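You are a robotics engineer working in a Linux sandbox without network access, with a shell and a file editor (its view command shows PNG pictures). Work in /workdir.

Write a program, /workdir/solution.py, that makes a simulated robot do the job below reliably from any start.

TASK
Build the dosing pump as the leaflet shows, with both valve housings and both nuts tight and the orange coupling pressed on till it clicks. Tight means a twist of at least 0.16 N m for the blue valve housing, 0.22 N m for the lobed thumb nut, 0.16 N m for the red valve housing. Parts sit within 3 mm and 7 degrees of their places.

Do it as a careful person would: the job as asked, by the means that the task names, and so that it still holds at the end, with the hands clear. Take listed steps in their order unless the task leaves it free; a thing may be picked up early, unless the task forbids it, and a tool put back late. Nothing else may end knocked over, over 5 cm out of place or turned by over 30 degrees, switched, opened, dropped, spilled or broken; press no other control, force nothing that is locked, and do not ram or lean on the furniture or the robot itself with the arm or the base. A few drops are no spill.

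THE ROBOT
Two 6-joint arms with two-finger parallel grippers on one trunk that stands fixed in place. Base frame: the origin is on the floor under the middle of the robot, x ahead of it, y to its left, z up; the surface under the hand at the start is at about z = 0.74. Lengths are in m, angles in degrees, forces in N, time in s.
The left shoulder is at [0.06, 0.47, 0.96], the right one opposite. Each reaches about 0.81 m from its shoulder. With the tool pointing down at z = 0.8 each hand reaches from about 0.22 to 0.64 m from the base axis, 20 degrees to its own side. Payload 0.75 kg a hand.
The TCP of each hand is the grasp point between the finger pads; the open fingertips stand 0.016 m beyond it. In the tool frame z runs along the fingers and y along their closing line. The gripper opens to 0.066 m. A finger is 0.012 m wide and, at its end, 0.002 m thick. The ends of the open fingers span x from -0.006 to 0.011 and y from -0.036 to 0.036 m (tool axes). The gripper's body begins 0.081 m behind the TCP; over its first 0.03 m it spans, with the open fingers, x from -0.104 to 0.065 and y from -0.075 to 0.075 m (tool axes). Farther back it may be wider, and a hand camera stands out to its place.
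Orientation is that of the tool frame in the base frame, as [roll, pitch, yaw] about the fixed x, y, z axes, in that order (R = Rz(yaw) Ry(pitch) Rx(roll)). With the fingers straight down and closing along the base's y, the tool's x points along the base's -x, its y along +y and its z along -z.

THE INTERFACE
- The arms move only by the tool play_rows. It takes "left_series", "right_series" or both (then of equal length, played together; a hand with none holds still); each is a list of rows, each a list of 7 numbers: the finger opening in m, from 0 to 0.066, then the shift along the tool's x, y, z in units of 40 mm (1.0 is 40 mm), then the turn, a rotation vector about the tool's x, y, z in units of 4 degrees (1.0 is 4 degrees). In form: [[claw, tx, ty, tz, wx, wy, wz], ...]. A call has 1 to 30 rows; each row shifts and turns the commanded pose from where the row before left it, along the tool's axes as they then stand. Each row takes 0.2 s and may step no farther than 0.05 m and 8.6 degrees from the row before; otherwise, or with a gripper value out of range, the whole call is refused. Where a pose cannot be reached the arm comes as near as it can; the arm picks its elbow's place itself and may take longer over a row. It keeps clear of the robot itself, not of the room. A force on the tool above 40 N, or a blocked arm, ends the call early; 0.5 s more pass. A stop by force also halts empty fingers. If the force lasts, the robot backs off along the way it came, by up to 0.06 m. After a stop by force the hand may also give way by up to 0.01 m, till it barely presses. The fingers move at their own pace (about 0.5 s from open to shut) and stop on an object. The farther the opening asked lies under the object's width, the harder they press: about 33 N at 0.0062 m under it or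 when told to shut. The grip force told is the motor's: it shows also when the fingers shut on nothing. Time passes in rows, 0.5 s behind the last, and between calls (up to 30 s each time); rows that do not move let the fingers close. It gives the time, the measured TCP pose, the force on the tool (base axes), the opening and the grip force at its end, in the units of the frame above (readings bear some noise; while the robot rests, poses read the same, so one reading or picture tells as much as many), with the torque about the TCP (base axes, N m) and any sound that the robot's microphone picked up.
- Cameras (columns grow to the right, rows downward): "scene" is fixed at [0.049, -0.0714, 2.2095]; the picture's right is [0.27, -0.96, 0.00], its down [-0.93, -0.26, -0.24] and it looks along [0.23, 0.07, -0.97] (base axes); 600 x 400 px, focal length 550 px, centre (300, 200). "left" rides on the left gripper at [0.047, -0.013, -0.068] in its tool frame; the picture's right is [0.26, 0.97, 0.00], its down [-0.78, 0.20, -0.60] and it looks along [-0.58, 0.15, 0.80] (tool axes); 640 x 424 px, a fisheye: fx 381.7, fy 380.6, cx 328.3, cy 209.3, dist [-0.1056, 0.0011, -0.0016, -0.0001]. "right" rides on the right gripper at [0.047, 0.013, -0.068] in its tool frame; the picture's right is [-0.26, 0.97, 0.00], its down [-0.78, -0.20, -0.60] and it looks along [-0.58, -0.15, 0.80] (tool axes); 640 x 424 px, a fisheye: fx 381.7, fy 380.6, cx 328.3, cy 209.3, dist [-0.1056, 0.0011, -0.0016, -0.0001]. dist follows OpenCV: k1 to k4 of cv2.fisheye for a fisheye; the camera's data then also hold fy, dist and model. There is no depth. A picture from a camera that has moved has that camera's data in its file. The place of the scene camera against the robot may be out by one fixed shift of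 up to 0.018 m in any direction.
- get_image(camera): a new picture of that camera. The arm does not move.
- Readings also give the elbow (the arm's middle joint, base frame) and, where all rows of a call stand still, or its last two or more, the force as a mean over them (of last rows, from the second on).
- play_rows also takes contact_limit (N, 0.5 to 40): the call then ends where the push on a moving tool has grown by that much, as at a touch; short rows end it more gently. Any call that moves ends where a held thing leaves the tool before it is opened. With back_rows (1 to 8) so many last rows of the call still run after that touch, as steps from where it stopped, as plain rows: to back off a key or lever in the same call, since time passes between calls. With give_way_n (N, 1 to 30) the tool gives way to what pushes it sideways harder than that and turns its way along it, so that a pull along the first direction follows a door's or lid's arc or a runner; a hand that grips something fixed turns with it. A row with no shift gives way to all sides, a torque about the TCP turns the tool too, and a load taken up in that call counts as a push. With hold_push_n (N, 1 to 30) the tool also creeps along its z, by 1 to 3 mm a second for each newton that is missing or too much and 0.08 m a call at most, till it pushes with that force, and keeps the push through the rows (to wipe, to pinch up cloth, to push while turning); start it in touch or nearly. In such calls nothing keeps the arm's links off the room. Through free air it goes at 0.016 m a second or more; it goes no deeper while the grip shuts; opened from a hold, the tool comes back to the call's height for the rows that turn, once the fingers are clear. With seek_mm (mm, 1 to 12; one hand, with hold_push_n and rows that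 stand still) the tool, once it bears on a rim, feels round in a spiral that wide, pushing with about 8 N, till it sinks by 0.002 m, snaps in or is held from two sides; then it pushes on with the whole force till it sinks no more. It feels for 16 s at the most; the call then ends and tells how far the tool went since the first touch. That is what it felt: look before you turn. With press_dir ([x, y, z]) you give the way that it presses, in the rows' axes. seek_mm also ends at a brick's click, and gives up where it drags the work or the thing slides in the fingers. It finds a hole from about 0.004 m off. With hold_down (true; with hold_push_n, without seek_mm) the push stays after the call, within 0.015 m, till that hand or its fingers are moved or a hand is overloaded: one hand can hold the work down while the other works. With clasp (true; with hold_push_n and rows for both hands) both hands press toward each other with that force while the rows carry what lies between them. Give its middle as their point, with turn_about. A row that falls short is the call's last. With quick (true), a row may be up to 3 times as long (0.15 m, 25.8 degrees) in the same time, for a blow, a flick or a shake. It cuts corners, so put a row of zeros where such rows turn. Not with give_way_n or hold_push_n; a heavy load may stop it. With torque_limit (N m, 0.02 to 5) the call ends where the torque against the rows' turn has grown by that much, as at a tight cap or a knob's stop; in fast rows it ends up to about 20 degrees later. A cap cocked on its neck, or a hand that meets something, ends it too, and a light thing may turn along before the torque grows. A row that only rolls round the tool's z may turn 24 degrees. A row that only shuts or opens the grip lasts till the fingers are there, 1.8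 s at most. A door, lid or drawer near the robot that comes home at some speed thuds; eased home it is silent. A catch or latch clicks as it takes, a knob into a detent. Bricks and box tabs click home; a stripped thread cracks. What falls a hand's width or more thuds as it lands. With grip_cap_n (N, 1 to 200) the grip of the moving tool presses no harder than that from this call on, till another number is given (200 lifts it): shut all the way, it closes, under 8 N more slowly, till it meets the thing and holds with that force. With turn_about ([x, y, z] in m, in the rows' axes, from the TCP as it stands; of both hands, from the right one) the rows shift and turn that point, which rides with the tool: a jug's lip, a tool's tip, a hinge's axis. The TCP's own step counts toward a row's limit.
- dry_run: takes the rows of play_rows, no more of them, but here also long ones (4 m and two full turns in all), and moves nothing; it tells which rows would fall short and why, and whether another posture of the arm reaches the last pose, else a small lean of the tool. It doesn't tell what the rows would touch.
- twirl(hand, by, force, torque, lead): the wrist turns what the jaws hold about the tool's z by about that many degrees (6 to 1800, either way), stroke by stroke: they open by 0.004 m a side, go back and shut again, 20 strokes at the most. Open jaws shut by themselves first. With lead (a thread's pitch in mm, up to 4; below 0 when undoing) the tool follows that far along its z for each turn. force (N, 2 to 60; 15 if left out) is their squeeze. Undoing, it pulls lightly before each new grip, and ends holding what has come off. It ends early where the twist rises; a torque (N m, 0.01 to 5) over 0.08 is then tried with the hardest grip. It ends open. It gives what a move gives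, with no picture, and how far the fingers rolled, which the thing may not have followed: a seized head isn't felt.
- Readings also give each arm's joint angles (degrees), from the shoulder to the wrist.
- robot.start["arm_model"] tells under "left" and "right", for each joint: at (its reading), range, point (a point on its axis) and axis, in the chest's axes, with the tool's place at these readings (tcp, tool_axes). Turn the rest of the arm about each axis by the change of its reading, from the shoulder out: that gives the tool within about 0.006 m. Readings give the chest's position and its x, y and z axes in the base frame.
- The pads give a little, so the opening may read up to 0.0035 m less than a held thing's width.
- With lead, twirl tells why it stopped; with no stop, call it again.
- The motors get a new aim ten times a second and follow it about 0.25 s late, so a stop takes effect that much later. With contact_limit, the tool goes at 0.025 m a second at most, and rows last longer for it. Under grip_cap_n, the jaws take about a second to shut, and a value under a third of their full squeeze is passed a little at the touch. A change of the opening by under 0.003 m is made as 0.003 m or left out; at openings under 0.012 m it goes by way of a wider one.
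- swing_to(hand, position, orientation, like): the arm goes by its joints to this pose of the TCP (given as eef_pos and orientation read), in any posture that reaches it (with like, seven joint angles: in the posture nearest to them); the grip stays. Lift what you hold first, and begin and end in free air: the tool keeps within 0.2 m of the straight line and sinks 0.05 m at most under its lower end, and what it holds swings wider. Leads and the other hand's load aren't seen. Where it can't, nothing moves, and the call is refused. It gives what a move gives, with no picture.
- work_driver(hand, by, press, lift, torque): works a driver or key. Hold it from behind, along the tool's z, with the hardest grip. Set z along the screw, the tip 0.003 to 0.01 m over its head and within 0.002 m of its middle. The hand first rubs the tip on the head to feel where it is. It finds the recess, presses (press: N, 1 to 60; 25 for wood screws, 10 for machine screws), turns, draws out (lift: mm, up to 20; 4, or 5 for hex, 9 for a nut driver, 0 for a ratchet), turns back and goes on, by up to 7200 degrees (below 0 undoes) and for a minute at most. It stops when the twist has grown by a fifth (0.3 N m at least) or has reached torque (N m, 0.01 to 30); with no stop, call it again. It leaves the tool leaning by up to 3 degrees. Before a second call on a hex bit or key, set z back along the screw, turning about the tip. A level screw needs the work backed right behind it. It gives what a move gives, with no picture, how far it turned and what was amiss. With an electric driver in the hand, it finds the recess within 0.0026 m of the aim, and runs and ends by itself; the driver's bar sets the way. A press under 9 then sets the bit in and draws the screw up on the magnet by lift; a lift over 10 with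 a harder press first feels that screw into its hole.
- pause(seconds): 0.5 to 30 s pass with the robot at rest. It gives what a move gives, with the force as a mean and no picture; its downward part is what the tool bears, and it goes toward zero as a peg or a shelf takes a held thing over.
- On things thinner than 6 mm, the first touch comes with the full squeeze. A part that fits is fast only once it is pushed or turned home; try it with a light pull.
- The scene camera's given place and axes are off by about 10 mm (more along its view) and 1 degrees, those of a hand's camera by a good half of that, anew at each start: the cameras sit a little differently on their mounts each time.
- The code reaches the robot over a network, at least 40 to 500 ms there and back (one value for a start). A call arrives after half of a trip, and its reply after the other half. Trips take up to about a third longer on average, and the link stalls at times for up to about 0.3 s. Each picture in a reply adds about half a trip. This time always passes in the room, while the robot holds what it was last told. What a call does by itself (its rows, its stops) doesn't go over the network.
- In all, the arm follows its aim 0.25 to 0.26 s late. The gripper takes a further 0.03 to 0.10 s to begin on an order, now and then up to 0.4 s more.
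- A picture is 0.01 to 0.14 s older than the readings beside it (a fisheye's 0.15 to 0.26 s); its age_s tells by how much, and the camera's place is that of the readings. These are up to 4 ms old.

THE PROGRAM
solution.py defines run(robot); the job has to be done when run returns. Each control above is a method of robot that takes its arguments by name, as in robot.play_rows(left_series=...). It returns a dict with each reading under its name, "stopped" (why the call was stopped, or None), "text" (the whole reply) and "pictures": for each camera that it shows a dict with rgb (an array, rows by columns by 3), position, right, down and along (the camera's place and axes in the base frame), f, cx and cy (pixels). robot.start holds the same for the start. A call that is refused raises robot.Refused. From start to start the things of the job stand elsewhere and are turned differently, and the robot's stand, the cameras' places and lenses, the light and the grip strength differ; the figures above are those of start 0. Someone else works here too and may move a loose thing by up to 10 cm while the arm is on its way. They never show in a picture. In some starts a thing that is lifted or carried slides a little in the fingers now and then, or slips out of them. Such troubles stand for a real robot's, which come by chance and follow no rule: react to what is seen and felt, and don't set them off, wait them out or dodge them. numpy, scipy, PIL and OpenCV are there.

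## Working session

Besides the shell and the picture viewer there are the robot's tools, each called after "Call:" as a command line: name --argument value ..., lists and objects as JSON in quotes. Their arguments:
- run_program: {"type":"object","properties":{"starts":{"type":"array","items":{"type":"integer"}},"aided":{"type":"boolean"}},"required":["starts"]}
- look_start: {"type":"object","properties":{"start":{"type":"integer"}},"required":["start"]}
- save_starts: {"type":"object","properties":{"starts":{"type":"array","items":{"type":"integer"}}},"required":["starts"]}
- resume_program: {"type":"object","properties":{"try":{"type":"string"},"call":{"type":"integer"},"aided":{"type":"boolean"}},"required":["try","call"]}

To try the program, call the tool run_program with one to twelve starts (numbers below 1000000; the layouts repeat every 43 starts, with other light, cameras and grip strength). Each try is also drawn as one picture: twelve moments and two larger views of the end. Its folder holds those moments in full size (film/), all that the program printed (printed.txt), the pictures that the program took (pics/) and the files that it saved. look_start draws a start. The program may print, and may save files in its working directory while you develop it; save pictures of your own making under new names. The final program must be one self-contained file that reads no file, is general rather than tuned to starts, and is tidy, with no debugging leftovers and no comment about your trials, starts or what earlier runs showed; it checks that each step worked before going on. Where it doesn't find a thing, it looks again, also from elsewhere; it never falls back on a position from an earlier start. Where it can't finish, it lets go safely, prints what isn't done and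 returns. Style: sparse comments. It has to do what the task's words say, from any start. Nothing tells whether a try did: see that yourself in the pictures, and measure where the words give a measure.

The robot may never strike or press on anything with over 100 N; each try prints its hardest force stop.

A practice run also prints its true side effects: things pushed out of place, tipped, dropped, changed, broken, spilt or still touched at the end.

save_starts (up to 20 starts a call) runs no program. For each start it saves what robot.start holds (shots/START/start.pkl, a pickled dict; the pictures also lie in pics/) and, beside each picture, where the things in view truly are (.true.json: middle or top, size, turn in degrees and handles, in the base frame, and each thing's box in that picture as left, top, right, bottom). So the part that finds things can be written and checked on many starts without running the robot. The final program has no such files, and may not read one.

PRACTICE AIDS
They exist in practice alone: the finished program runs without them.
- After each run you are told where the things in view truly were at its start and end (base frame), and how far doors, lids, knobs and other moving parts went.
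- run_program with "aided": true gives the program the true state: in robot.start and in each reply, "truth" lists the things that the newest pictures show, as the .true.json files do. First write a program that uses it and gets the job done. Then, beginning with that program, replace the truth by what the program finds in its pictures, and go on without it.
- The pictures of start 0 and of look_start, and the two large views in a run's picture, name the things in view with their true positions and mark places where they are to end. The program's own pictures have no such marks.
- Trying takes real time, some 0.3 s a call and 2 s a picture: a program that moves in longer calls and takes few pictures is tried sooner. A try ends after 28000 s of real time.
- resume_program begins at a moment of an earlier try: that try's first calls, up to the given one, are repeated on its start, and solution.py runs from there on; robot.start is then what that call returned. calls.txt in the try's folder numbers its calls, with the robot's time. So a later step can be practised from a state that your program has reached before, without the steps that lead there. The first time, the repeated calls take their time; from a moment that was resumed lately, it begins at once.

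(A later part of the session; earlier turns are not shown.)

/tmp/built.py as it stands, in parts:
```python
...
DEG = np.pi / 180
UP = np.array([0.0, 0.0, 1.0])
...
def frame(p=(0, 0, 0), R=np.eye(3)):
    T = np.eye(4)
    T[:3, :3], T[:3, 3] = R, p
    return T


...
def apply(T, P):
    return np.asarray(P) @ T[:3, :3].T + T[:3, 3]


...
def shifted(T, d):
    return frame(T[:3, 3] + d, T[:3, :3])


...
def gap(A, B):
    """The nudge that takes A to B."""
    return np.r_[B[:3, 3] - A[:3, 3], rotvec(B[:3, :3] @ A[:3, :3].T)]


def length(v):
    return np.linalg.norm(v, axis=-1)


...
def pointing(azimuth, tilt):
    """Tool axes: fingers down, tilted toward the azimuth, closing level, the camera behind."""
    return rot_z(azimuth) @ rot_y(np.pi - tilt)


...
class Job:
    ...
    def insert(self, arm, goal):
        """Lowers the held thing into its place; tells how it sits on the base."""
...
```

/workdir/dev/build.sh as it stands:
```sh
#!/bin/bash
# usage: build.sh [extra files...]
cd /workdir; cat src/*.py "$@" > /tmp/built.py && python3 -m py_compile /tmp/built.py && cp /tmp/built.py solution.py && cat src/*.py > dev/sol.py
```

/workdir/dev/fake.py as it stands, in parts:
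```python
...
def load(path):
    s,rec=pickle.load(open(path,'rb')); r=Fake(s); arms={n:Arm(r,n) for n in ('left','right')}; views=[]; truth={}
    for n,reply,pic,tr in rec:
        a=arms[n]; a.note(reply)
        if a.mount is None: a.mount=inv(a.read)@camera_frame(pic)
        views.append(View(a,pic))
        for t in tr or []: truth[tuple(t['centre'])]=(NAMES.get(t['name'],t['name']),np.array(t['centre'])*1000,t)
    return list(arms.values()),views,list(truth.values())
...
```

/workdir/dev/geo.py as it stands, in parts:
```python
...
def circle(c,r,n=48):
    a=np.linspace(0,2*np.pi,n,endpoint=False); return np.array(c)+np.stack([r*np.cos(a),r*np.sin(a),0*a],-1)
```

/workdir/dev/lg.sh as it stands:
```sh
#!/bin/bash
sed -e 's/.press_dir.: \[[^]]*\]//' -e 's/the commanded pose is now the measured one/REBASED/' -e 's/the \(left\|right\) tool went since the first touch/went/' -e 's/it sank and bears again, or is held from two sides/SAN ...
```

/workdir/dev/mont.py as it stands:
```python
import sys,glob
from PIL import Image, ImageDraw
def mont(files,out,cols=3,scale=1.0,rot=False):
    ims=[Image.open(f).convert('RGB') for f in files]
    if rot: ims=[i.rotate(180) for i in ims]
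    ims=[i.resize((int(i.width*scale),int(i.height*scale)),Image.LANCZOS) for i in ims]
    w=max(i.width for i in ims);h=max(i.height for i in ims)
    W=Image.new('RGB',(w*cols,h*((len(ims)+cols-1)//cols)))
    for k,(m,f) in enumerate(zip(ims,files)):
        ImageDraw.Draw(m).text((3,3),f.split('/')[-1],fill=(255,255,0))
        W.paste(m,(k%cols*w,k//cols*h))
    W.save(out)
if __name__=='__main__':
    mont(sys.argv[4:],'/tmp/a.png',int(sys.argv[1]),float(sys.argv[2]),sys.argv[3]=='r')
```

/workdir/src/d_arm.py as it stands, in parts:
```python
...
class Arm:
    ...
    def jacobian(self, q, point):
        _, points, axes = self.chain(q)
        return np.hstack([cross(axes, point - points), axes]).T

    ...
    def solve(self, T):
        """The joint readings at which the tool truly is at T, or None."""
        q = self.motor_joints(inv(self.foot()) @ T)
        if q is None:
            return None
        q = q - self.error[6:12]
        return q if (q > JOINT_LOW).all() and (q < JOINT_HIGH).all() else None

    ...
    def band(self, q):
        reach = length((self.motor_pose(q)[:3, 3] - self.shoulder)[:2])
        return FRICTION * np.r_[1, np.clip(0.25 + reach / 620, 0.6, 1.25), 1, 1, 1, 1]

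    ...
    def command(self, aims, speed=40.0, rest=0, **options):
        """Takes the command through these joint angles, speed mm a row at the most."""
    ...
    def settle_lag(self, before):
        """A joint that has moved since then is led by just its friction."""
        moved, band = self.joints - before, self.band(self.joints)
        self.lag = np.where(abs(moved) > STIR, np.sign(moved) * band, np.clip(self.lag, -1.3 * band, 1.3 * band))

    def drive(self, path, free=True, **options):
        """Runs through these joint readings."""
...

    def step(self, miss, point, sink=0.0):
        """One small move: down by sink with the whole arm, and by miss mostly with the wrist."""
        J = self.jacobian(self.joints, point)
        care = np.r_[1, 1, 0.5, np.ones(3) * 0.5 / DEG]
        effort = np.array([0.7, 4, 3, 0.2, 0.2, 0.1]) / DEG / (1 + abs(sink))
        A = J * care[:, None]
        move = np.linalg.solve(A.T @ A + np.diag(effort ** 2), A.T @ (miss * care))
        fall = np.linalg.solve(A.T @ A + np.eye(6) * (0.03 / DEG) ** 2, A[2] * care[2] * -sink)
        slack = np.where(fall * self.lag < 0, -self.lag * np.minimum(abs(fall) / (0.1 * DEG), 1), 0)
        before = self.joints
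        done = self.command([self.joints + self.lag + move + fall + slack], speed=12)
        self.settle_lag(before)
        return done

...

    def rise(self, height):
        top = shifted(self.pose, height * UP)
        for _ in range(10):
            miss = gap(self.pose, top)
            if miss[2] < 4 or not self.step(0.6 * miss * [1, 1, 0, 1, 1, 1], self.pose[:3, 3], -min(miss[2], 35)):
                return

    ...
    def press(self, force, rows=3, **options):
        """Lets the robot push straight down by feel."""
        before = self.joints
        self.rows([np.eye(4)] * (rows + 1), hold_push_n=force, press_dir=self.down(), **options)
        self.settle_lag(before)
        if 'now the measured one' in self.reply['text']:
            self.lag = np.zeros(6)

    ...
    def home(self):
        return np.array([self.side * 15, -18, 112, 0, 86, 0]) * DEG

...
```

View /tmp/a.png

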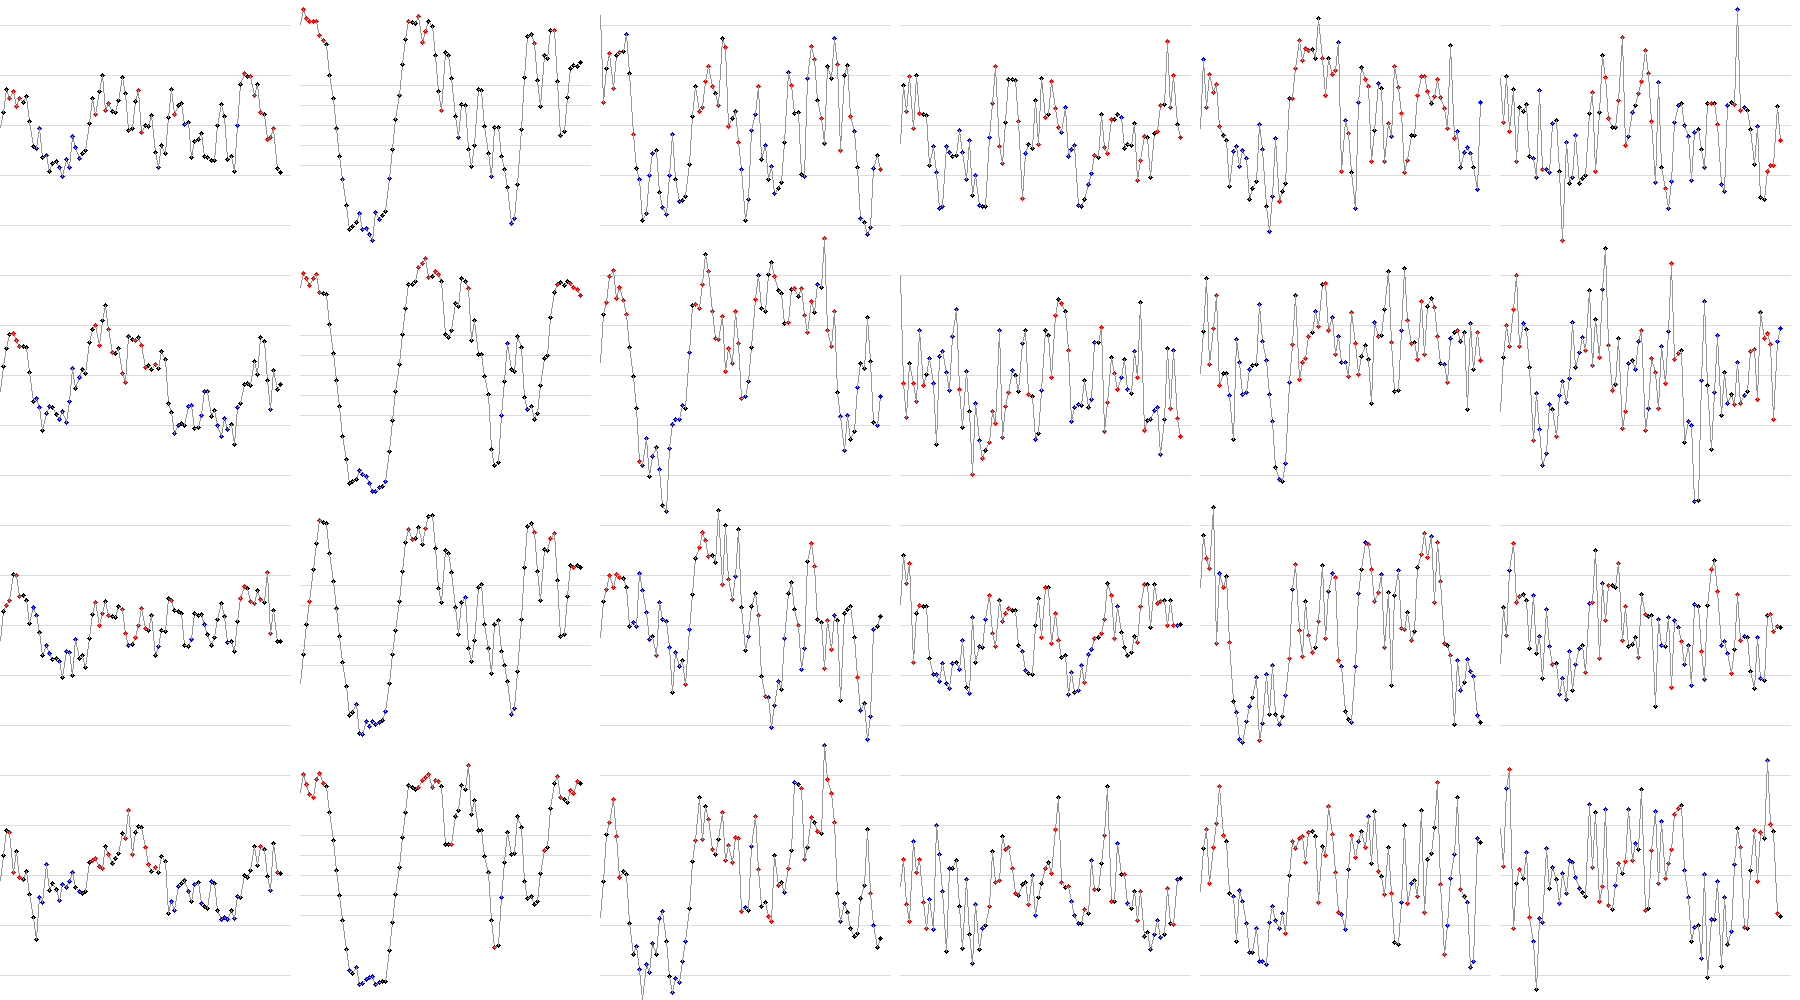

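```bash
cd /workdir; cat > /tmp/p.py <<'EOF'
import pickle,numpy as np,cv2
D=np.pi/180
W=np.full((2*300,6*300,3),255,np.uint8)
row=0
for s in (0,44):
    rec=pickle.load(open(f'runs/026_start{s}/rec.pkl','rb'))
    cmd=np.array([r['cmd'] for r in rec])/D; q=np.array([r['q'] for r in rec])/D
    for part in (slice(0,86),slice(86,172)):
      for a in (0,1):
        for j in range(6):
            c=cmd[part,a,j]; y=q[part,a,j]; e=c-y; e=e-(np.percentile(e,90)+np.percentile(e,10))/2
            x0=j*300+150; y0=row*300+150
            sc=70 if j==1 else 140
            for g in (-1,-0.5,0,0.5,1): cv2.line(W,(x0-145,int(y0-g*sc)),(x0+145,int(y0-g*sc)),(220,220,220)); cv2.line(W,(int(x0+g*sc),y0-145),(int(x0+g*sc),y0+145),(220,220,220))
            d=np.diff(c)
            for k in range(1,len(c)):
                cv2.circle(W,(int(x0+(e[k-1]+d[k-1])*sc),int(y0-e[k]*sc)),2,(0,0,255) if d[k-1]>1e-6 else (255,0,0) if d[k-1]<-1e-6 else (0,160,0),-1)
    row+=1
cv2.imwrite('/tmp/a.png',W)
EOF
python3 /tmp/p.py
```

```text
(no output)
```

View /tmp/a.png

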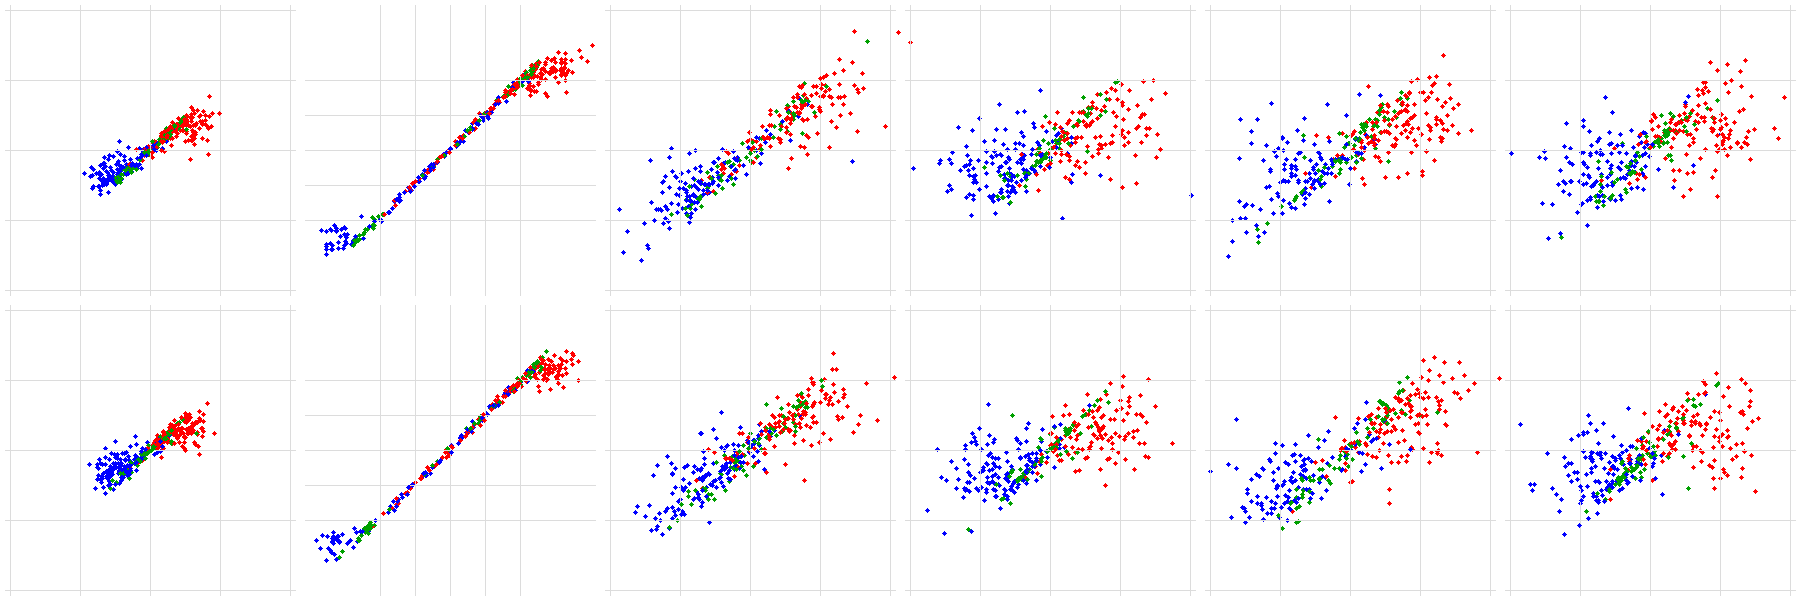

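```bash
cd /workdir; cat > /tmp/p.py <<'EOF'
import sys; sys.path.insert(0,'dev')
from fake import *
D=np.pi/180
s0=pickle.load(open('shots/0/start.pkl','rb')) if 0 else None
for s in (0,44):
    rec=pickle.load(open(f'runs/026_start{s}/rec.pkl','rb'))
    cmd=np.array([r['cmd'] for r in rec])/D; q=np.array([r['q'] for r in rec])/D; raw=np.array([r['raw'] for r in rec])[:,:,[0,1,3,4,5,6]]
    for a,side in ((0,1),(1,-1)):
        r=raw[:,a]*[-side,1,1,-side,1,-side]
        print(s,a,'fine-raw',(q[:,a]-r).std(0),(q[:,a]-r).mean(0))
        for name,y in (('fine',q[:,a]),('raw',r)):
            idx=[k+o for o in (0,86) for k in (3,4,5,6,18,19,20,21,22,23,24)]
            res=np.array([(y[k]-y[k-1])-(cmd[k,a]-cmd[k-1,a]) for k in idx])
            print('   ',name,res.std(0))
        print(np.corrcoef(res.T))
rec=pickle.load(open(f'runs/026_start0/rec.pkl','rb'))
for r,p in zip(rec[1:26],rec): print(r['tag'],np.array(r['raw'][1])[[0,1,3,4,5,6]]-np.array(p['raw'][1])[[0,1,3,4,5,6]],gap(p['read'][1],r['read'][1])*[1,1,1,57.3,57.3,57.3])
EOF
python3 /tmp/p.py
```

```text
0 0 fine-raw [0.04 0.04 0.06 0.05 0.06 0.06] [-0.   -0.06  0.05 -0.02 -0.03 -0.03]
    fine [0.07 0.18 0.12 0.17 0.26 0.19]
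    raw [0.09 0.17 0.14 0.19 0.24 0.19]
[[ 1.   -0.01  0.06 -0.71  0.33  0.43]
 [-0.01  1.    0.04 -0.08  0.55  0.06]
 [ 0.06  0.04  1.   -0.   -0.11  0.35]
 [-0.71 -0.08 -0.    1.   -0.21 -0.12]
 [ 0.33  0.55 -0.11 -0.21  1.    0.42]
 [ 0.43  0.06  0.35 -0.12  0.42  1.  ]]
0 1 fine-raw [0.03 0.04 0.06 0.05 0.06 0.06] [ 0.01 -0.06  0.05  0.02 -0.03  0.03]
    fine [0.07 0.12 0.14 0.23 0.22 0.24]
    raw [0.07 0.14 0.16 0.22 0.24 0.2 ]
[[ 1.   -0.34  0.38 -0.28 -0.45  0.29]
 [-0.34  1.   -0.51  0.15  0.8   0.15]
 [ 0.38 -0.51  1.    0.09 -0.42 -0.03]
 [-0.28  0.15  0.09  1.   -0.06 -0.61]
 [-0.45  0.8  -0.42 -0.06  1.    0.04]
 [ 0.29  0.15 -0.03 -0.61  0.04  1.  ]]
44 0 fine-raw [0.04 0.04 0.06 0.05 0.07 0.06] [-0.   -0.03  0.   -0.02 -0.01 -0.03]
    fine [0.06 0.22 0.16 0.18 0.17 0.25]
    raw [0.08 0.21 0.17 0.17 0.2  0.24]
[[ 1.   -0.3   0.06 -0.6  -0.08  0.44]
 [-0.3   1.   -0.39  0.38  0.71 -0.27]
 [ 0.06 -0.39  1.    0.08 -0.58 -0.2 ]
 [-0.6   0.38  0.08  1.    0.21 -0.52]
 [-0.08  0.71 -0.58  0.21  1.   -0.15]
 [ 0.44 -0.27 -0.2  -0.52 -0.15  1.  ]]
44 1 fine-raw [0.04 0.04 0.06 0.05 0.06 0.06] [-0.01 -0.05  0.05  0.02 -0.03  0.02]
    fine [0.09 0.18 0.13 0.24 0.24 0.23]
    raw [0.1  0.18 0.12 0.28 0.23 0.23]
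[[ 1.    0.27 -0.28 -0.67  0.06  0.59]
 [ 0.27  1.   -0.35 -0.02  0.23  0.19]
 [-0.28 -0.35  1.    0.23 -0.54 -0.49]
 [-0.67 -0.02  0.23  1.   -0.26 -0.59]
 [ 0.06  0.23 -0.54 -0.26  1.    0.05]
 [ 0.59  0.19 -0.49 -0.59  0.05  1.  ]]
ramp [0.  0.2 0.5 0.  0.  0.4] [-2.6  -2.   -4.8  -0.45  0.54 -0.4 ]
ramp [0.  0.4 0.1 0.4 0.5 0. ] [-2.6  -0.8  -4.4  -0.41  0.96 -0.16]
ramp [0.2 0.3 0.2 0.  0.  0.6] [-2.2   0.2  -4.   -0.3   0.53 -0.39]
ramp [0.1 0.5 0.2 0.6 0.5 0. ] [-4.3  -0.9  -5.1  -0.38  1.11 -0.16]
ramp [0.1 0.3 0.2 0.  0.1 0.5] [-2.2   0.2  -3.2  -0.38  0.47 -0.4 ]
ramp [0.1 0.5 0.1 0.4 0.5 0. ] [-3.9  -0.9  -5.5  -0.51  1.13 -0.08]
rest [0.  0.1 0.  0.  0.  0. ] [-0.3   0.   -0.5  -0.06  0.08 -0.  ]
rest [0. 0. 0. 0. 0. 0.] [ 0.4  0.  -0.1  0.   0.   0. ]
ramp [ 0.   0.   0.1  0.  -0.1  0. ] [ 0.   0.1 -0.2  0.   0.   0. ]
ramp [ 0.   0.   0.  -0.3 -0.3 -0.2] [ 1.4  -0.1   0.    0.02 -0.5   0.38]
ramp [-0.1  0.  -0.1 -0.1 -0.3 -0.2] [ 1.7  -0.2   0.1   0.11 -0.3   0.09]
ramp [-0.2  0.  -0.1 -0.2 -0.1 -0.6] [ 2.4  -0.6   0.7   0.11 -0.3   0.49]
ramp [ 0.   0.   0.  -0.2 -0.3  0. ] [ 1.3   0.4   0.6   0.1  -0.44 -0.02]
ramp [-0.1  0.  -0.3 -0.5 -0.3 -0.1] [ 3.4  -0.6   1.5  -0.06 -0.7   0.35]
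ramp [-0.1 -0.1 -0.4 -0.2  0.  -0.3] [ 2.5   0.9   2.5   0.17 -0.51  0.28]
rest [ 0.  -0.1  0.   0.  -0.1 -0.2] [ 0.8   0.4   0.9   0.13 -0.15  0.2 ]
rest [0. 0. 0. 0. 0. 0.] [ 0.3   0.1   0.5   0.06 -0.08  0.  ]
ramp [-0.1 -0.5  0.  -0.4 -0.5  0. ] [ 3.1   0.3   4.2   0.42 -0.95  0.06]
ramp [-0.1 -0.1 -0.2 -0.1 -0.1 -0.1] [ 1.7   0.1   2.    0.18 -0.37 -0.11]
ramp [-0.2 -0.4 -0.1 -0.2 -0.1 -0.6] [ 2.4  -0.7   4.1   0.18 -0.51  0.57]
ramp [-0.1 -0.2 -0.5 -0.4  0.  -0.1] [ 3.5   0.5   4.6   0.23 -0.86  0.14]
ramp [-0.2 -0.4 -0.3  0.  -0.5 -0.2] [ 4.5   0.9   4.9   0.72 -0.83  0.  ]
ramp [-0.1 -0.6  0.  -0.3 -0.5 -0.5] [ 2.9   0.5   6.4   0.5  -1.16  0.52]
ramp [-0.1 -0.3  0.  -0.1  0.   0. ] [ 1.   -0.3   2.9   0.13 -0.29 -0.02]
rest [ 0.   0.  -0.1  0.  -0.1  0. ] [ 0.3   0.    0.5   0.07 -0.07  0.  ]
```

```bash
cd /workdir; cat > /tmp/p.py <<'EOF'
import pickle,numpy as np,cv2
D=np.pi/180
W=np.full((2*450,4*450,3),255,np.uint8)
row=0
for s in (0,44):
    rec=pickle.load(open(f'runs/026_start{s}/rec.pkl','rb'))
    cmd=np.array([r['cmd'] for r in rec])/D; q=np.array([r['q'] for r in rec])/D
    part=slice(0,86); a=1
    for i,j in enumerate((2,3,4,5)):
            c=cmd[part,a,j]; y=q[part,a,j]; c=c-(c.max()+c.min())/2; y=y-(y.max()+y.min())/2
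            x0=i*450+225; y0=row*450+225; sc=210/abs(c).max()
            for g in np.arange(-2,2.1,.5): cv2.line(W,(x0-220,int(y0-g*sc)),(x0+220,int(y0-g*sc)),(220,220,220)) if abs(g*sc)<222 else 0
            d=np.diff(c)
            for k in range(1,len(c)):
                cv2.line(W,(int(x0+c[k-1]*sc),int(y0-y[k-1]*sc)),(int(x0+c[k]*sc),int(y0-y[k]*sc)),(190,190,190))
                cv2.circle(W,(int(x0+c[k]*sc),int(y0-y[k]*sc)),3,(0,0,255) if d[k-1]>1e-6 else (255,0,0) if d[k-1]<-1e-6 else (0,160,0),-1)
    row+=1
cv2.imwrite('/tmp/a.png',W)
EOF
python3 /tmp/p.py
```

```text
(no output)
```

View /tmp/a.png

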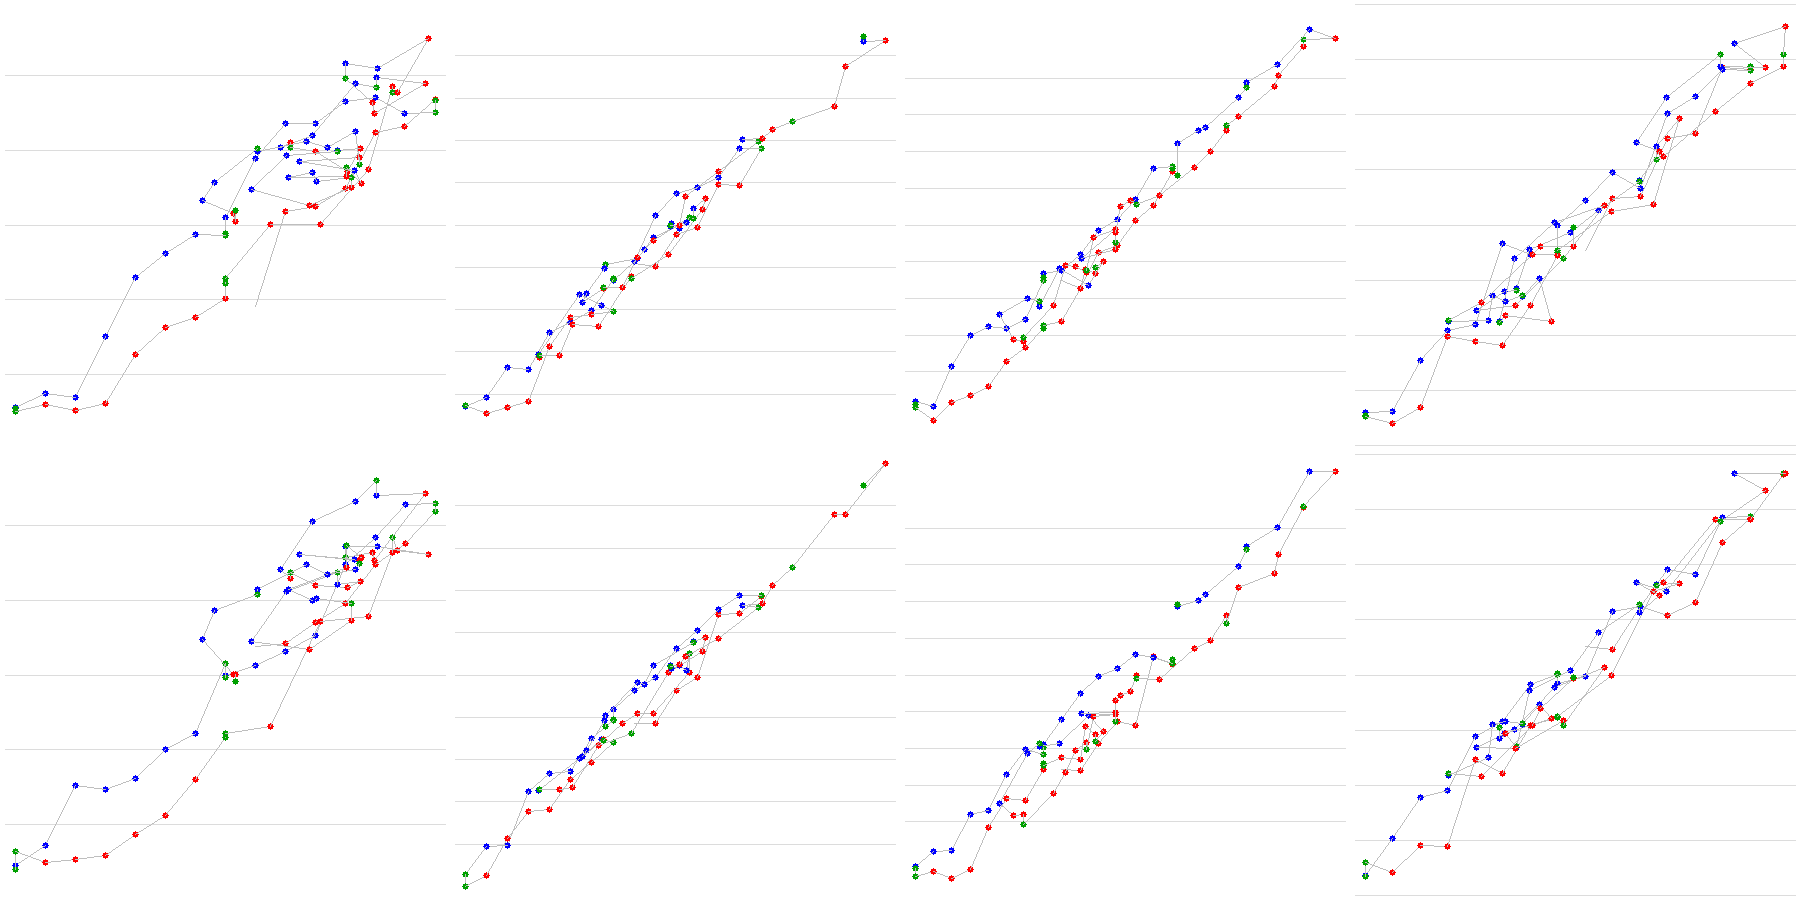

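```bash
cd /workdir; python3 - <<'EOF'
import json,glob
seen={}
for f in sorted(glob.glob('shots/*/pics/*.true.json'))+sorted(glob.glob('shots/*/*.true.json')):
    d=json.load(open(f))
    for t in (d if isinstance(d,list) else d.get('things',[])):
        seen.setdefault(t['name'],t)
for k,t in seen.items(): print(k,{a:b for a,b in t.items() if a not in('name','box')})
EOF
for r in 023 024; do ls runs/${r}_start0/o_* | head -8; dev/lg.sh ${r}_start0 200 | head -24; done
```

```text
valve seat {'centre': [0.314, -0.034, 0.75], 'size': [0.024, 0.024, 0.02], 'yaw': -112.0, 'tilt': 0, 'foot_top_z': [0.74, 0.76]}
ball cage {'centre': [0.251, -0.158, 0.751], 'size': [0.024, 0.024, 0.023], 'yaw': 132.0, 'tilt': 0, 'foot_top_z': [0.74, 0.763]}
brass spacer {'centre': [0.586, -0.173, 0.745], 'size': [0.02, 0.02, 0.011], 'yaw': 118.0, 'tilt': 0, 'foot_top_z': [0.74, 0.751]}
valve ball {'centre': [0.328, -0.109, 0.748], 'size': [0.016, 0.016, 0.016], 'yaw': 100.0, 'tilt': 0, 'foot_top_z': [0.74, 0.756]}
barrel seal {'centre': [0.598, 0.082, 0.744], 'size': [0.045, 0.045, 0.008], 'yaw': -136.0, 'tilt': 0, 'foot_top_z': [0.74, 0.748]}
pump barrel {'centre': [0.355, 0.393, 0.777], 'size': [0.043, 0.043, 0.074], 'yaw': -92.0, 'tilt': 0, 'foot_top_z': [0.74, 0.814]}
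pump piston {'centre': [0.57, -0.07, 0.805], 'size': [0.033, 0.033, 0.131], 'yaw': 78.0, 'tilt': 0, 'foot_top_z': [0.74, 0.871]}
rod gland {'centre': [0.466, -0.273, 0.757], 'size': [0.043, 0.043, 0.034], 'yaw': 128.0, 'tilt': 0, 'foot_top_z': [0.74, 0.774]}
pump yoke {'centre': [0.287, -0.443, 0.745], 'size': [0.128, 0.042, 0.01], 'yaw': 44.0, 'tilt': 0, 'foot_top_z': [0.74, 0.75]}
stroke sleeve {'centre': [0.399, -0.301, 0.751], 'size': [0.022, 0.022, 0.022], 'yaw': 3.0, 'tilt': 0, 'foot_top_z': [0.74, 0.762]}
blue valve housing {'centre': [0.427, 0.316, 0.765], 'size': [0.042, 0.042, 0.05], 'yaw': 36.0, 'tilt': 0, 'foot_top_z': [0.74, 0.79]}
lobed thumb nut {'centre': [0.438, -0.411, 0.752], 'size': [0.034, 0.034, 0.024], 'yaw': 111.0, 'tilt': 0, 'foot_top_z': [0.74, 0.764]}
red valve housing {'centre': [0.463, 0.238, 0.761], 'size': [0.042, 0.042, 0.068], 'yaw': 49.0, 'tilt': 90, 'foot_top_z': [0.74, 0.782]}
 770 [ -0.92   2.62 -13.35   1.37   0.61  -1.27] q [-30.1   56.17  66.42 -49.8   25.85  71.76] lag [ 0.39  1.71 -2.5   2.3   0.83 -1.27] [-5.4  2.6  2.7]
 771 [ -5.1    2.82 -10.64   1.54   0.93  -1.48] q [-29.95  57.1   65.24 -49.93  25.74  71.89] lag [ 0.39  1.48 -1.9   1.46  0.88 -0.38] [-6.6  2.6  2.9]
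 772 [-5.71  2.21 -9.83  1.66  0.91 -1.31] q [-29.79  57.29  65.07 -50.4   25.95  72.5 ] lag [ 0.37  1.51 -1.94  2.49  1.3  -1.51] [-5.4  2.1  1.6]
 773 [ -5.84   2.46 -10.12   1.83   1.    -1.32] q [-29.8  57.4  65.  -50.6  26.   72.7] lag [ 0.43  1.54 -2.04  2.6   1.44 -1.57] [-1.9 -0.2  2.9]
 774 [-5.3   1.74 -7.93  1.42  0.72 -1.14] q [-29.76  57.49  64.89 -49.94  26.21  72.21] lag [ 0.43  1.57 -2.13  2.08  1.32 -1.19] [-6.2  2.1  2.7]
 775 [-5.7   1.43 -7.92  1.54  0.7  -1.08] q [-29.7  57.6  64.7 -49.9  26.4  72.3] lag [ 0.43  1.53 -2.07  1.91  1.22 -1.14] [-6.3  3.3  3.1]
 776 [-5.91  1.53 -7.92  1.54  0.7  -1.07] q [-29.66  57.6   64.72 -50.17  26.38  72.46] lag [ 0.39  1.57 -2.23  2.48  1.41 -1.47] [-5.9  2.8  2.5]
 777 [-5.71  1.34 -7.72  1.45  0.65 -1.07] q [-29.67  57.58  64.74 -49.97  26.4   72.28] lag [ 0.41  1.62 -2.37  2.04  1.43 -1.17] [-5.6  2.8  2.4]
 778 [-6.2   1.45 -8.33  1.46  0.65 -1.07] q [-29.65  57.6   64.57 -49.74  26.51  72.03] lag [ 0.4   1.63 -2.32  1.82  1.28 -0.92] [-7.4  3.3  2.7]
 779 [-6.31  1.25 -8.43  1.46  0.65 -0.97] q [-29.61  57.61  64.52 -49.77  26.63  72.15] lag [ 0.35  1.66 -2.37  2.16  1.33 -1.36] [-6.8  1.8  2.3]
 780 [-6.51  1.25 -8.53  1.46  0.66 -0.97] q [-29.6   57.63  64.45 -49.71  26.67  72.09] lag [ 0.31  1.68 -2.38  2.13  1.35 -1.3 ] [-5.5  3.6  2.9]
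 781 [-6.72  1.57 -8.66  1.61  0.58 -0.84] q [-29.5  57.8  64.1 -49.6  27.   72. ] lag [ 0.18  1.55 -2.1   2.11  1.08 -1.3 ] [-6.6  3.6  2.9]
 782 [-6.6   0.98 -7.84  1.29  0.33 -0.86] q [-29.54  57.83  64.03 -48.92  27.17  71.3 ] lag [ 0.16  1.52 -2.08  1.84  1.23 -0.97] [-5.4  3.2  3.2]
 783 [-6.49  1.29 -7.74  1.32  0.27 -0.79] q [-29.54  57.89  63.93 -48.92  27.29  71.28] lag [ 0.12  1.46 -2.    1.91  1.24 -1.05] [-6.3  2.6  1.8]
 784 [  2.85  -4.04 -14.64   0.28  -1.4   -0.83] q [-29.57  55.39  66.71 -46.37  28.36  68.43] lag [ 0.16 -0.62 -1.77  2.26  1.55 -1.49] [ 6.9 -3.2 -3.6]
 785 [  5.33  -4.77 -20.04   0.37  -1.77  -0.69] q [-29.6  54.5  67.4 -45.9  28.9  67.8] lag [ 0.19 -1.03 -1.39  2.61  1.39 -1.88] [ 6.6 -3.1 -2.9]
 786 [  5.13  -5.83 -22.46   0.12  -1.92  -1.08] q [-29.55  54.    67.65 -45.09  28.93  66.72] lag [ 0.07 -1.05 -1.29  2.02  0.99 -1.11] [ 5.2 -3.  -4.5]
 787 [  3.83  -5.76 -25.67   0.21  -1.45  -1.41] q [-29.6   53.63  67.87 -45.02  28.43  66.56] lag [ 0.04 -0.9  -1.2   1.22  0.78 -0.13] [ 7.7 -3.4 -3.4]
 788 [  2.93  -4.9  -26.67   0.41  -0.77  -1.39] q [-29.68  53.55  68.08 -45.85  27.75  67.64] lag [ 0.01 -0.78 -1.03  0.71  0.46  0.27] [ 4.6 -2.6 -2.1]
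 789 [  1.52  -4.17 -26.96   0.8   -0.    -1.78] q [-29.78  53.52  68.47 -47.21  26.6   68.94] lag [ 0.02 -0.67 -1.17  0.88  0.75 -0.11] [ 7.  -2.8 -4.1]
 790 [  2.5   -3.81 -26.15   1.23   0.22  -1.79] q [-29.8  53.6  68.8 -48.7  26.2  70.5] lag [ 0.   -0.66 -1.21  1.65  0.78 -0.92] [ 6.8 -3.4 -2.5]
 791 [  2.71  -3.71 -25.94   1.32   0.27  -1.69] q [-29.8  53.5  69.  -49.1  26.1  70.9] lag [-0.03 -0.47 -1.42  2.34  0.84 -1.55] [ 6.4 -3.  -2.3]
 792 [  3.39  -4.22 -25.23   1.02   0.19  -1.76] q [-29.84  53.37  69.34 -48.86  25.94  70.67] lag [-0.02 -0.27 -1.61  2.68  1.   -1.88] [ 3.  -1.4 -1.9]
 793 [  3.49  -5.5  -23.62   0.82  -0.07  -2.02] q [-29.8   53.44  69.39 -48.35  25.93  70.  ] lag [-0.05 -0.23 -1.48  2.52  1.2  -1.58] [ 3.7 -1.8 -2.6]
runs/024_start0/o_0784_shut.jpg
runs/024_start0/o_0787_lost.jpg
 765 MOVE seal left cost 13.0 [-60.  43.] at [597.  79. 744.] to [428. -53. 767.]
 770   look seal support 0.51 patch 0.84 [-0.   0.5]
 774   approach 5 [-0.6  0.  -1.5  0.   0.4 -0. ]
 775   look seal support 0.48 patch 0.79 [ 0.7 -0.7]
 782   approach 8 [ 0.2 -0.3  0.5  0.1  0.2  0.2]
 784   shut 28.8 4.5 support 0.26 [ 1.8 -2.4] [ 8.8  1.1 20.2]
 787 TROUBLE the seal slipped outls: cannot access 'runs/023_start0/o_*': No such file or directory
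```

```bash
cd /workdir; python3 dev/mont.py 2 1.3 n runs/024_start0/o_0784_shut.jpg runs/024_start0/o_0787_lost.jpg runs/025_start0/o_0781_shut.jpg runs/025_start0/o_0787_seal.jpg
```

```text
(no output)
```

View /tmp/a.png

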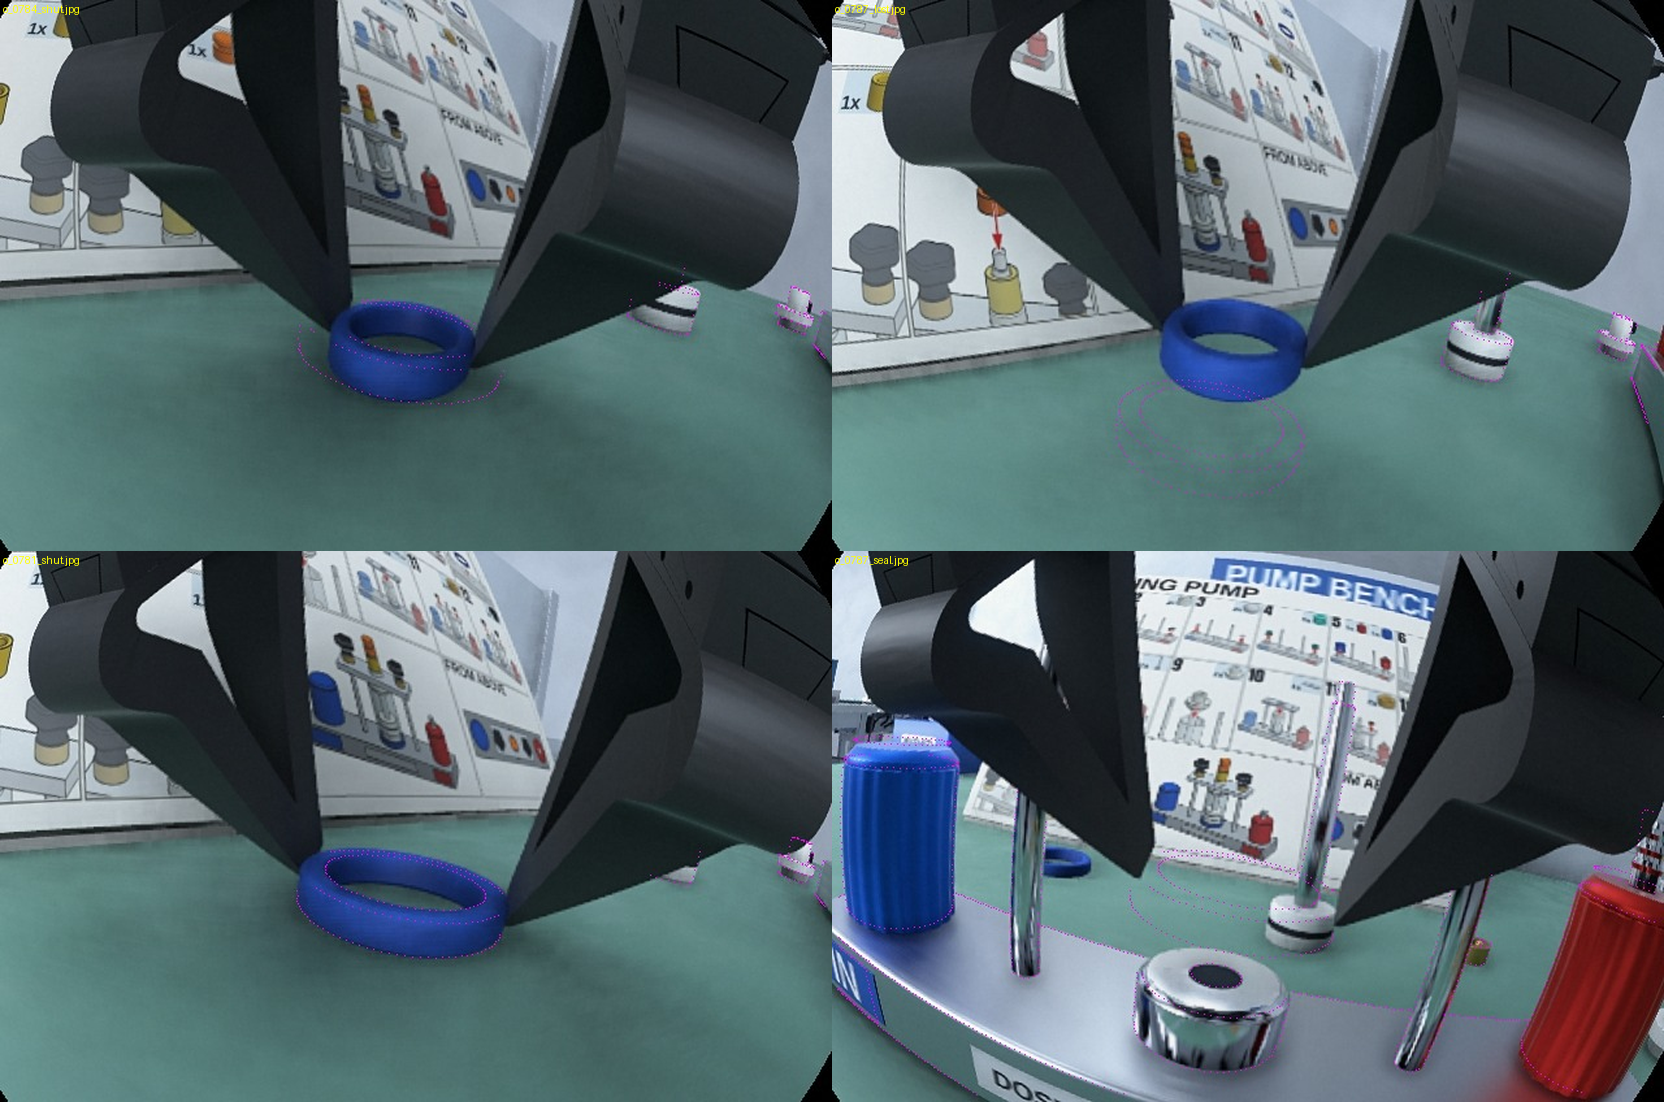

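```bash
cd /workdir; cp -r src /tmp/src_v1; python3 - <<'EOF'
import re
s=open('src/d_arm.py').read()
a=s.index("    def step(self, miss, point, sink=0.0):"); b=s.index("    def rise(self, height):")
s=s[:a]+'''    def step(self, miss, point, sink):
        """One small move: down by sink with the whole arm, and by miss mostly with the wrist."""
        care = np.r_[1, 1, 0.5, np.ones(3) * 0.5 / DEG]
        effort = np.array([0.7, 4, 3, 0.2, 0.2, 0.1]) / DEG / (1 + abs(sink))
        A = self.jacobian(self.joints, point) * care[:, None]
        fall = np.linalg.solve(A.T @ A + np.eye(6) * (0.03 / DEG) ** 2, A[2] * care[2] * -sink)
        move = fall + np.linalg.solve(A.T @ A + np.diag(effort ** 2), A.T @ (miss * care))
        if move[1] * fall[1] < 0:
            move[1] = 0
        way = np.sign(np.r_[move[0], fall[1], move[2:]])
        slack = np.maximum(0.7 * self.band(self.joints) - way * self.lag, 0)
        slack *= np.r_[0.5, 1, 0.7, 0.5, 0.5, 0.5] * np.minimum(abs(move) / (0.1 * DEG) + np.eye(6)[1], 1)
        before = self.joints
        done = self.command([self.joints + self.lag + move + way * slack], speed=12)
        self.settle_lag(before)
        return done

    def approach(self, goal, point=(0, 0, 0), within=1.2):
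        """Comes down onto the goal in shrinking steps, minding most the point given in the tool's axes."""
        lowest, pushed, waited = np.inf, 0.0, 0
        for _ in range(30):
            here = self.pose
            miss = np.r_[apply(goal, point) - apply(here, point), gap(here, goal)[3:]]
            aside, above = length(miss[:2]), -miss[2]
            self.trace.append(np.r_[miss[:3], miss[3:] / DEG].round(1))
            astray = aside > within * (1 + waited / 4) or length(miss[3:]) > 2 * DEG
            if above < 0.7 and not astray:
                return True
            if above < lowest - 0.5:
                lowest, pushed = above, 0.0
            if pushed > 7 or aside > 40 or waited > 5:
                break
            sink = min(0.55 * above + 0.5, 30)
            if astray:
                sink = max(min(sink, 0.7 * above - 0.5 * aside), 0.05)
                waited += sink < 1
            pushed += sink
            if not self.step(0.7 * miss * [1, 1, 0, 1, 1, 1], apply(here, point), sink):
                break
        return False

'''+s[b:]
open('src/d_arm.py','w').write(s)
EOF
cat > dev/exp7.py <<'EOF'
def run(robot):
    np.set_printoptions(precision=1,suppress=True,linewidth=200)
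    arms=[Arm(robot,n) for n in ('left','right')]; rng=np.random.default_rng(1); log=open('log.txt','w')
    for a in arms: a.drive([a.home()])
    a=arms[1]
    for T0 in ((430,130,930,0,10),(520,50,930,-20,29),(300,300,930,-40,0),(430,50,930,20,43)):
        x,y,z,az,t=T0
        T=frame((x,a.side*y,z),pointing(a.side*(az-40)*DEG,t*DEG))
        a.drive([a.solve(shifted(T,40*UP)),a.solve(shifted(T,16*UP))],rest=1)
        pt=T[:3,:3].T@[0,0,-25]
        for k in range(5):
            G=shifted(T,np.r_[rng.normal(0,1.5,2),0]); a.trace=[]
            ok=a.approach(G,pt,0.9); p0=a.pose
            a.press(3,rows=4)
            print(ok,len(a.trace),*[t[:3] for t in a.trace],a.trace[-1][3:],'| press',apply(a.pose,pt)-apply(p0,pt),gap(p0,a.pose)[3:]/DEG,end=' ',file=log)
            p0=a.pose; a.rise(T[2,3]+18-p0[2,3]); print('rise',gap(p0,a.pose)[:3],file=log,flush=True)
        print(file=log)
EOF
dev/build.sh dev/exp7.py
```

```text
(no output)
```

Call:
run_program --starts '[44]'

```text
start 44: the program ran to its end; ended at 176 s after 149 calls; force stops 0; side effects: none; picture: runs/027_start44/film.png
truly, at the start (base frame, m): valve seat middle [0.372, 0.05, 0.75], turned 124.0 degrees; valve ball middle [0.414, 0.029, 0.748], turned -39.0 degrees; ball cage middle [0.606, 0.263, 0.751], turned 167.0 degrees; brass spacer middle [0.645, -0.379, 0.745], turned 78.0 degrees; valve seat middle [0.573, 0.216, 0.75], turned -41.0 degrees; valve ball middle [0.457, -0.149, 0.748], turned 124.0 degrees; ball cage middle [0.436, 0.394, 0.751], turned -157.0 degrees; brass spacer middle [0.738, -0.239, 0.745], turned 10.0 degrees; barrel seal middle [0.417, 0.178, 0.744], turned -96.0 degrees; pump barrel middle [0.501, 0.431, 0.777], turned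 -26.0 degrees; pump piston middle [0.395, -0.085, 0.805], turned 70.0 degrees; rod gland middle [0.56, -0.319, 0.757], turned 170.0 degrees; pump yoke middle [0.384, -0.293, 0.745], turned 83.0 degrees; stroke sleeve middle [0.639, 0.056, 0.751], turned 72.0 degrees; blue valve housing middle [0.636, 0.366, 0.765], turned 16.0 degrees; lobed thumb nut middle [0.475, -0.314, 0.752], turned -163.0 degrees
truly, at the end (base frame, m): valve seat middle [0.372, 0.05, 0.75], turned 124.0 degrees; valve ball middle [0.414, 0.029, 0.748], turned -39.0 degrees; ball cage middle [0.606, 0.263, 0.751], turned 167.0 degrees; brass spacer middle [0.645, -0.379, 0.745], turned 78.0 degrees; valve seat middle [0.573, 0.216, 0.75], turned -41.0 degrees; valve ball middle [0.457, -0.149, 0.748], turned 124.0 degrees; ball cage middle [0.436, 0.394, 0.751], turned -157.0 degrees; brass spacer middle [0.738, -0.239, 0.745], turned 10.0 degrees; barrel seal middle [0.417, 0.178, 0.744], turned -96.0 degrees; pump barrel middle [0.501, 0.431, 0.777], turned -26.0 degrees; pump piston middle [0.395, -0.085, 0.805], turned 70.0 degrees; rod gland middle [0.56, -0.319, 0.757], turned 170.0 degrees; pump yoke middle [0.384, -0.293, 0.745], turned 83.0 degrees; stroke sleeve middle [0.639, 0.056, 0.751], turned 72.0 degrees; blue valve housing middle [0.636, 0.366, 0.765], turned 16.0 degrees; lobed thumb nut middle [0.475, -0.314, 0.752], turned -163.0 degrees
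```

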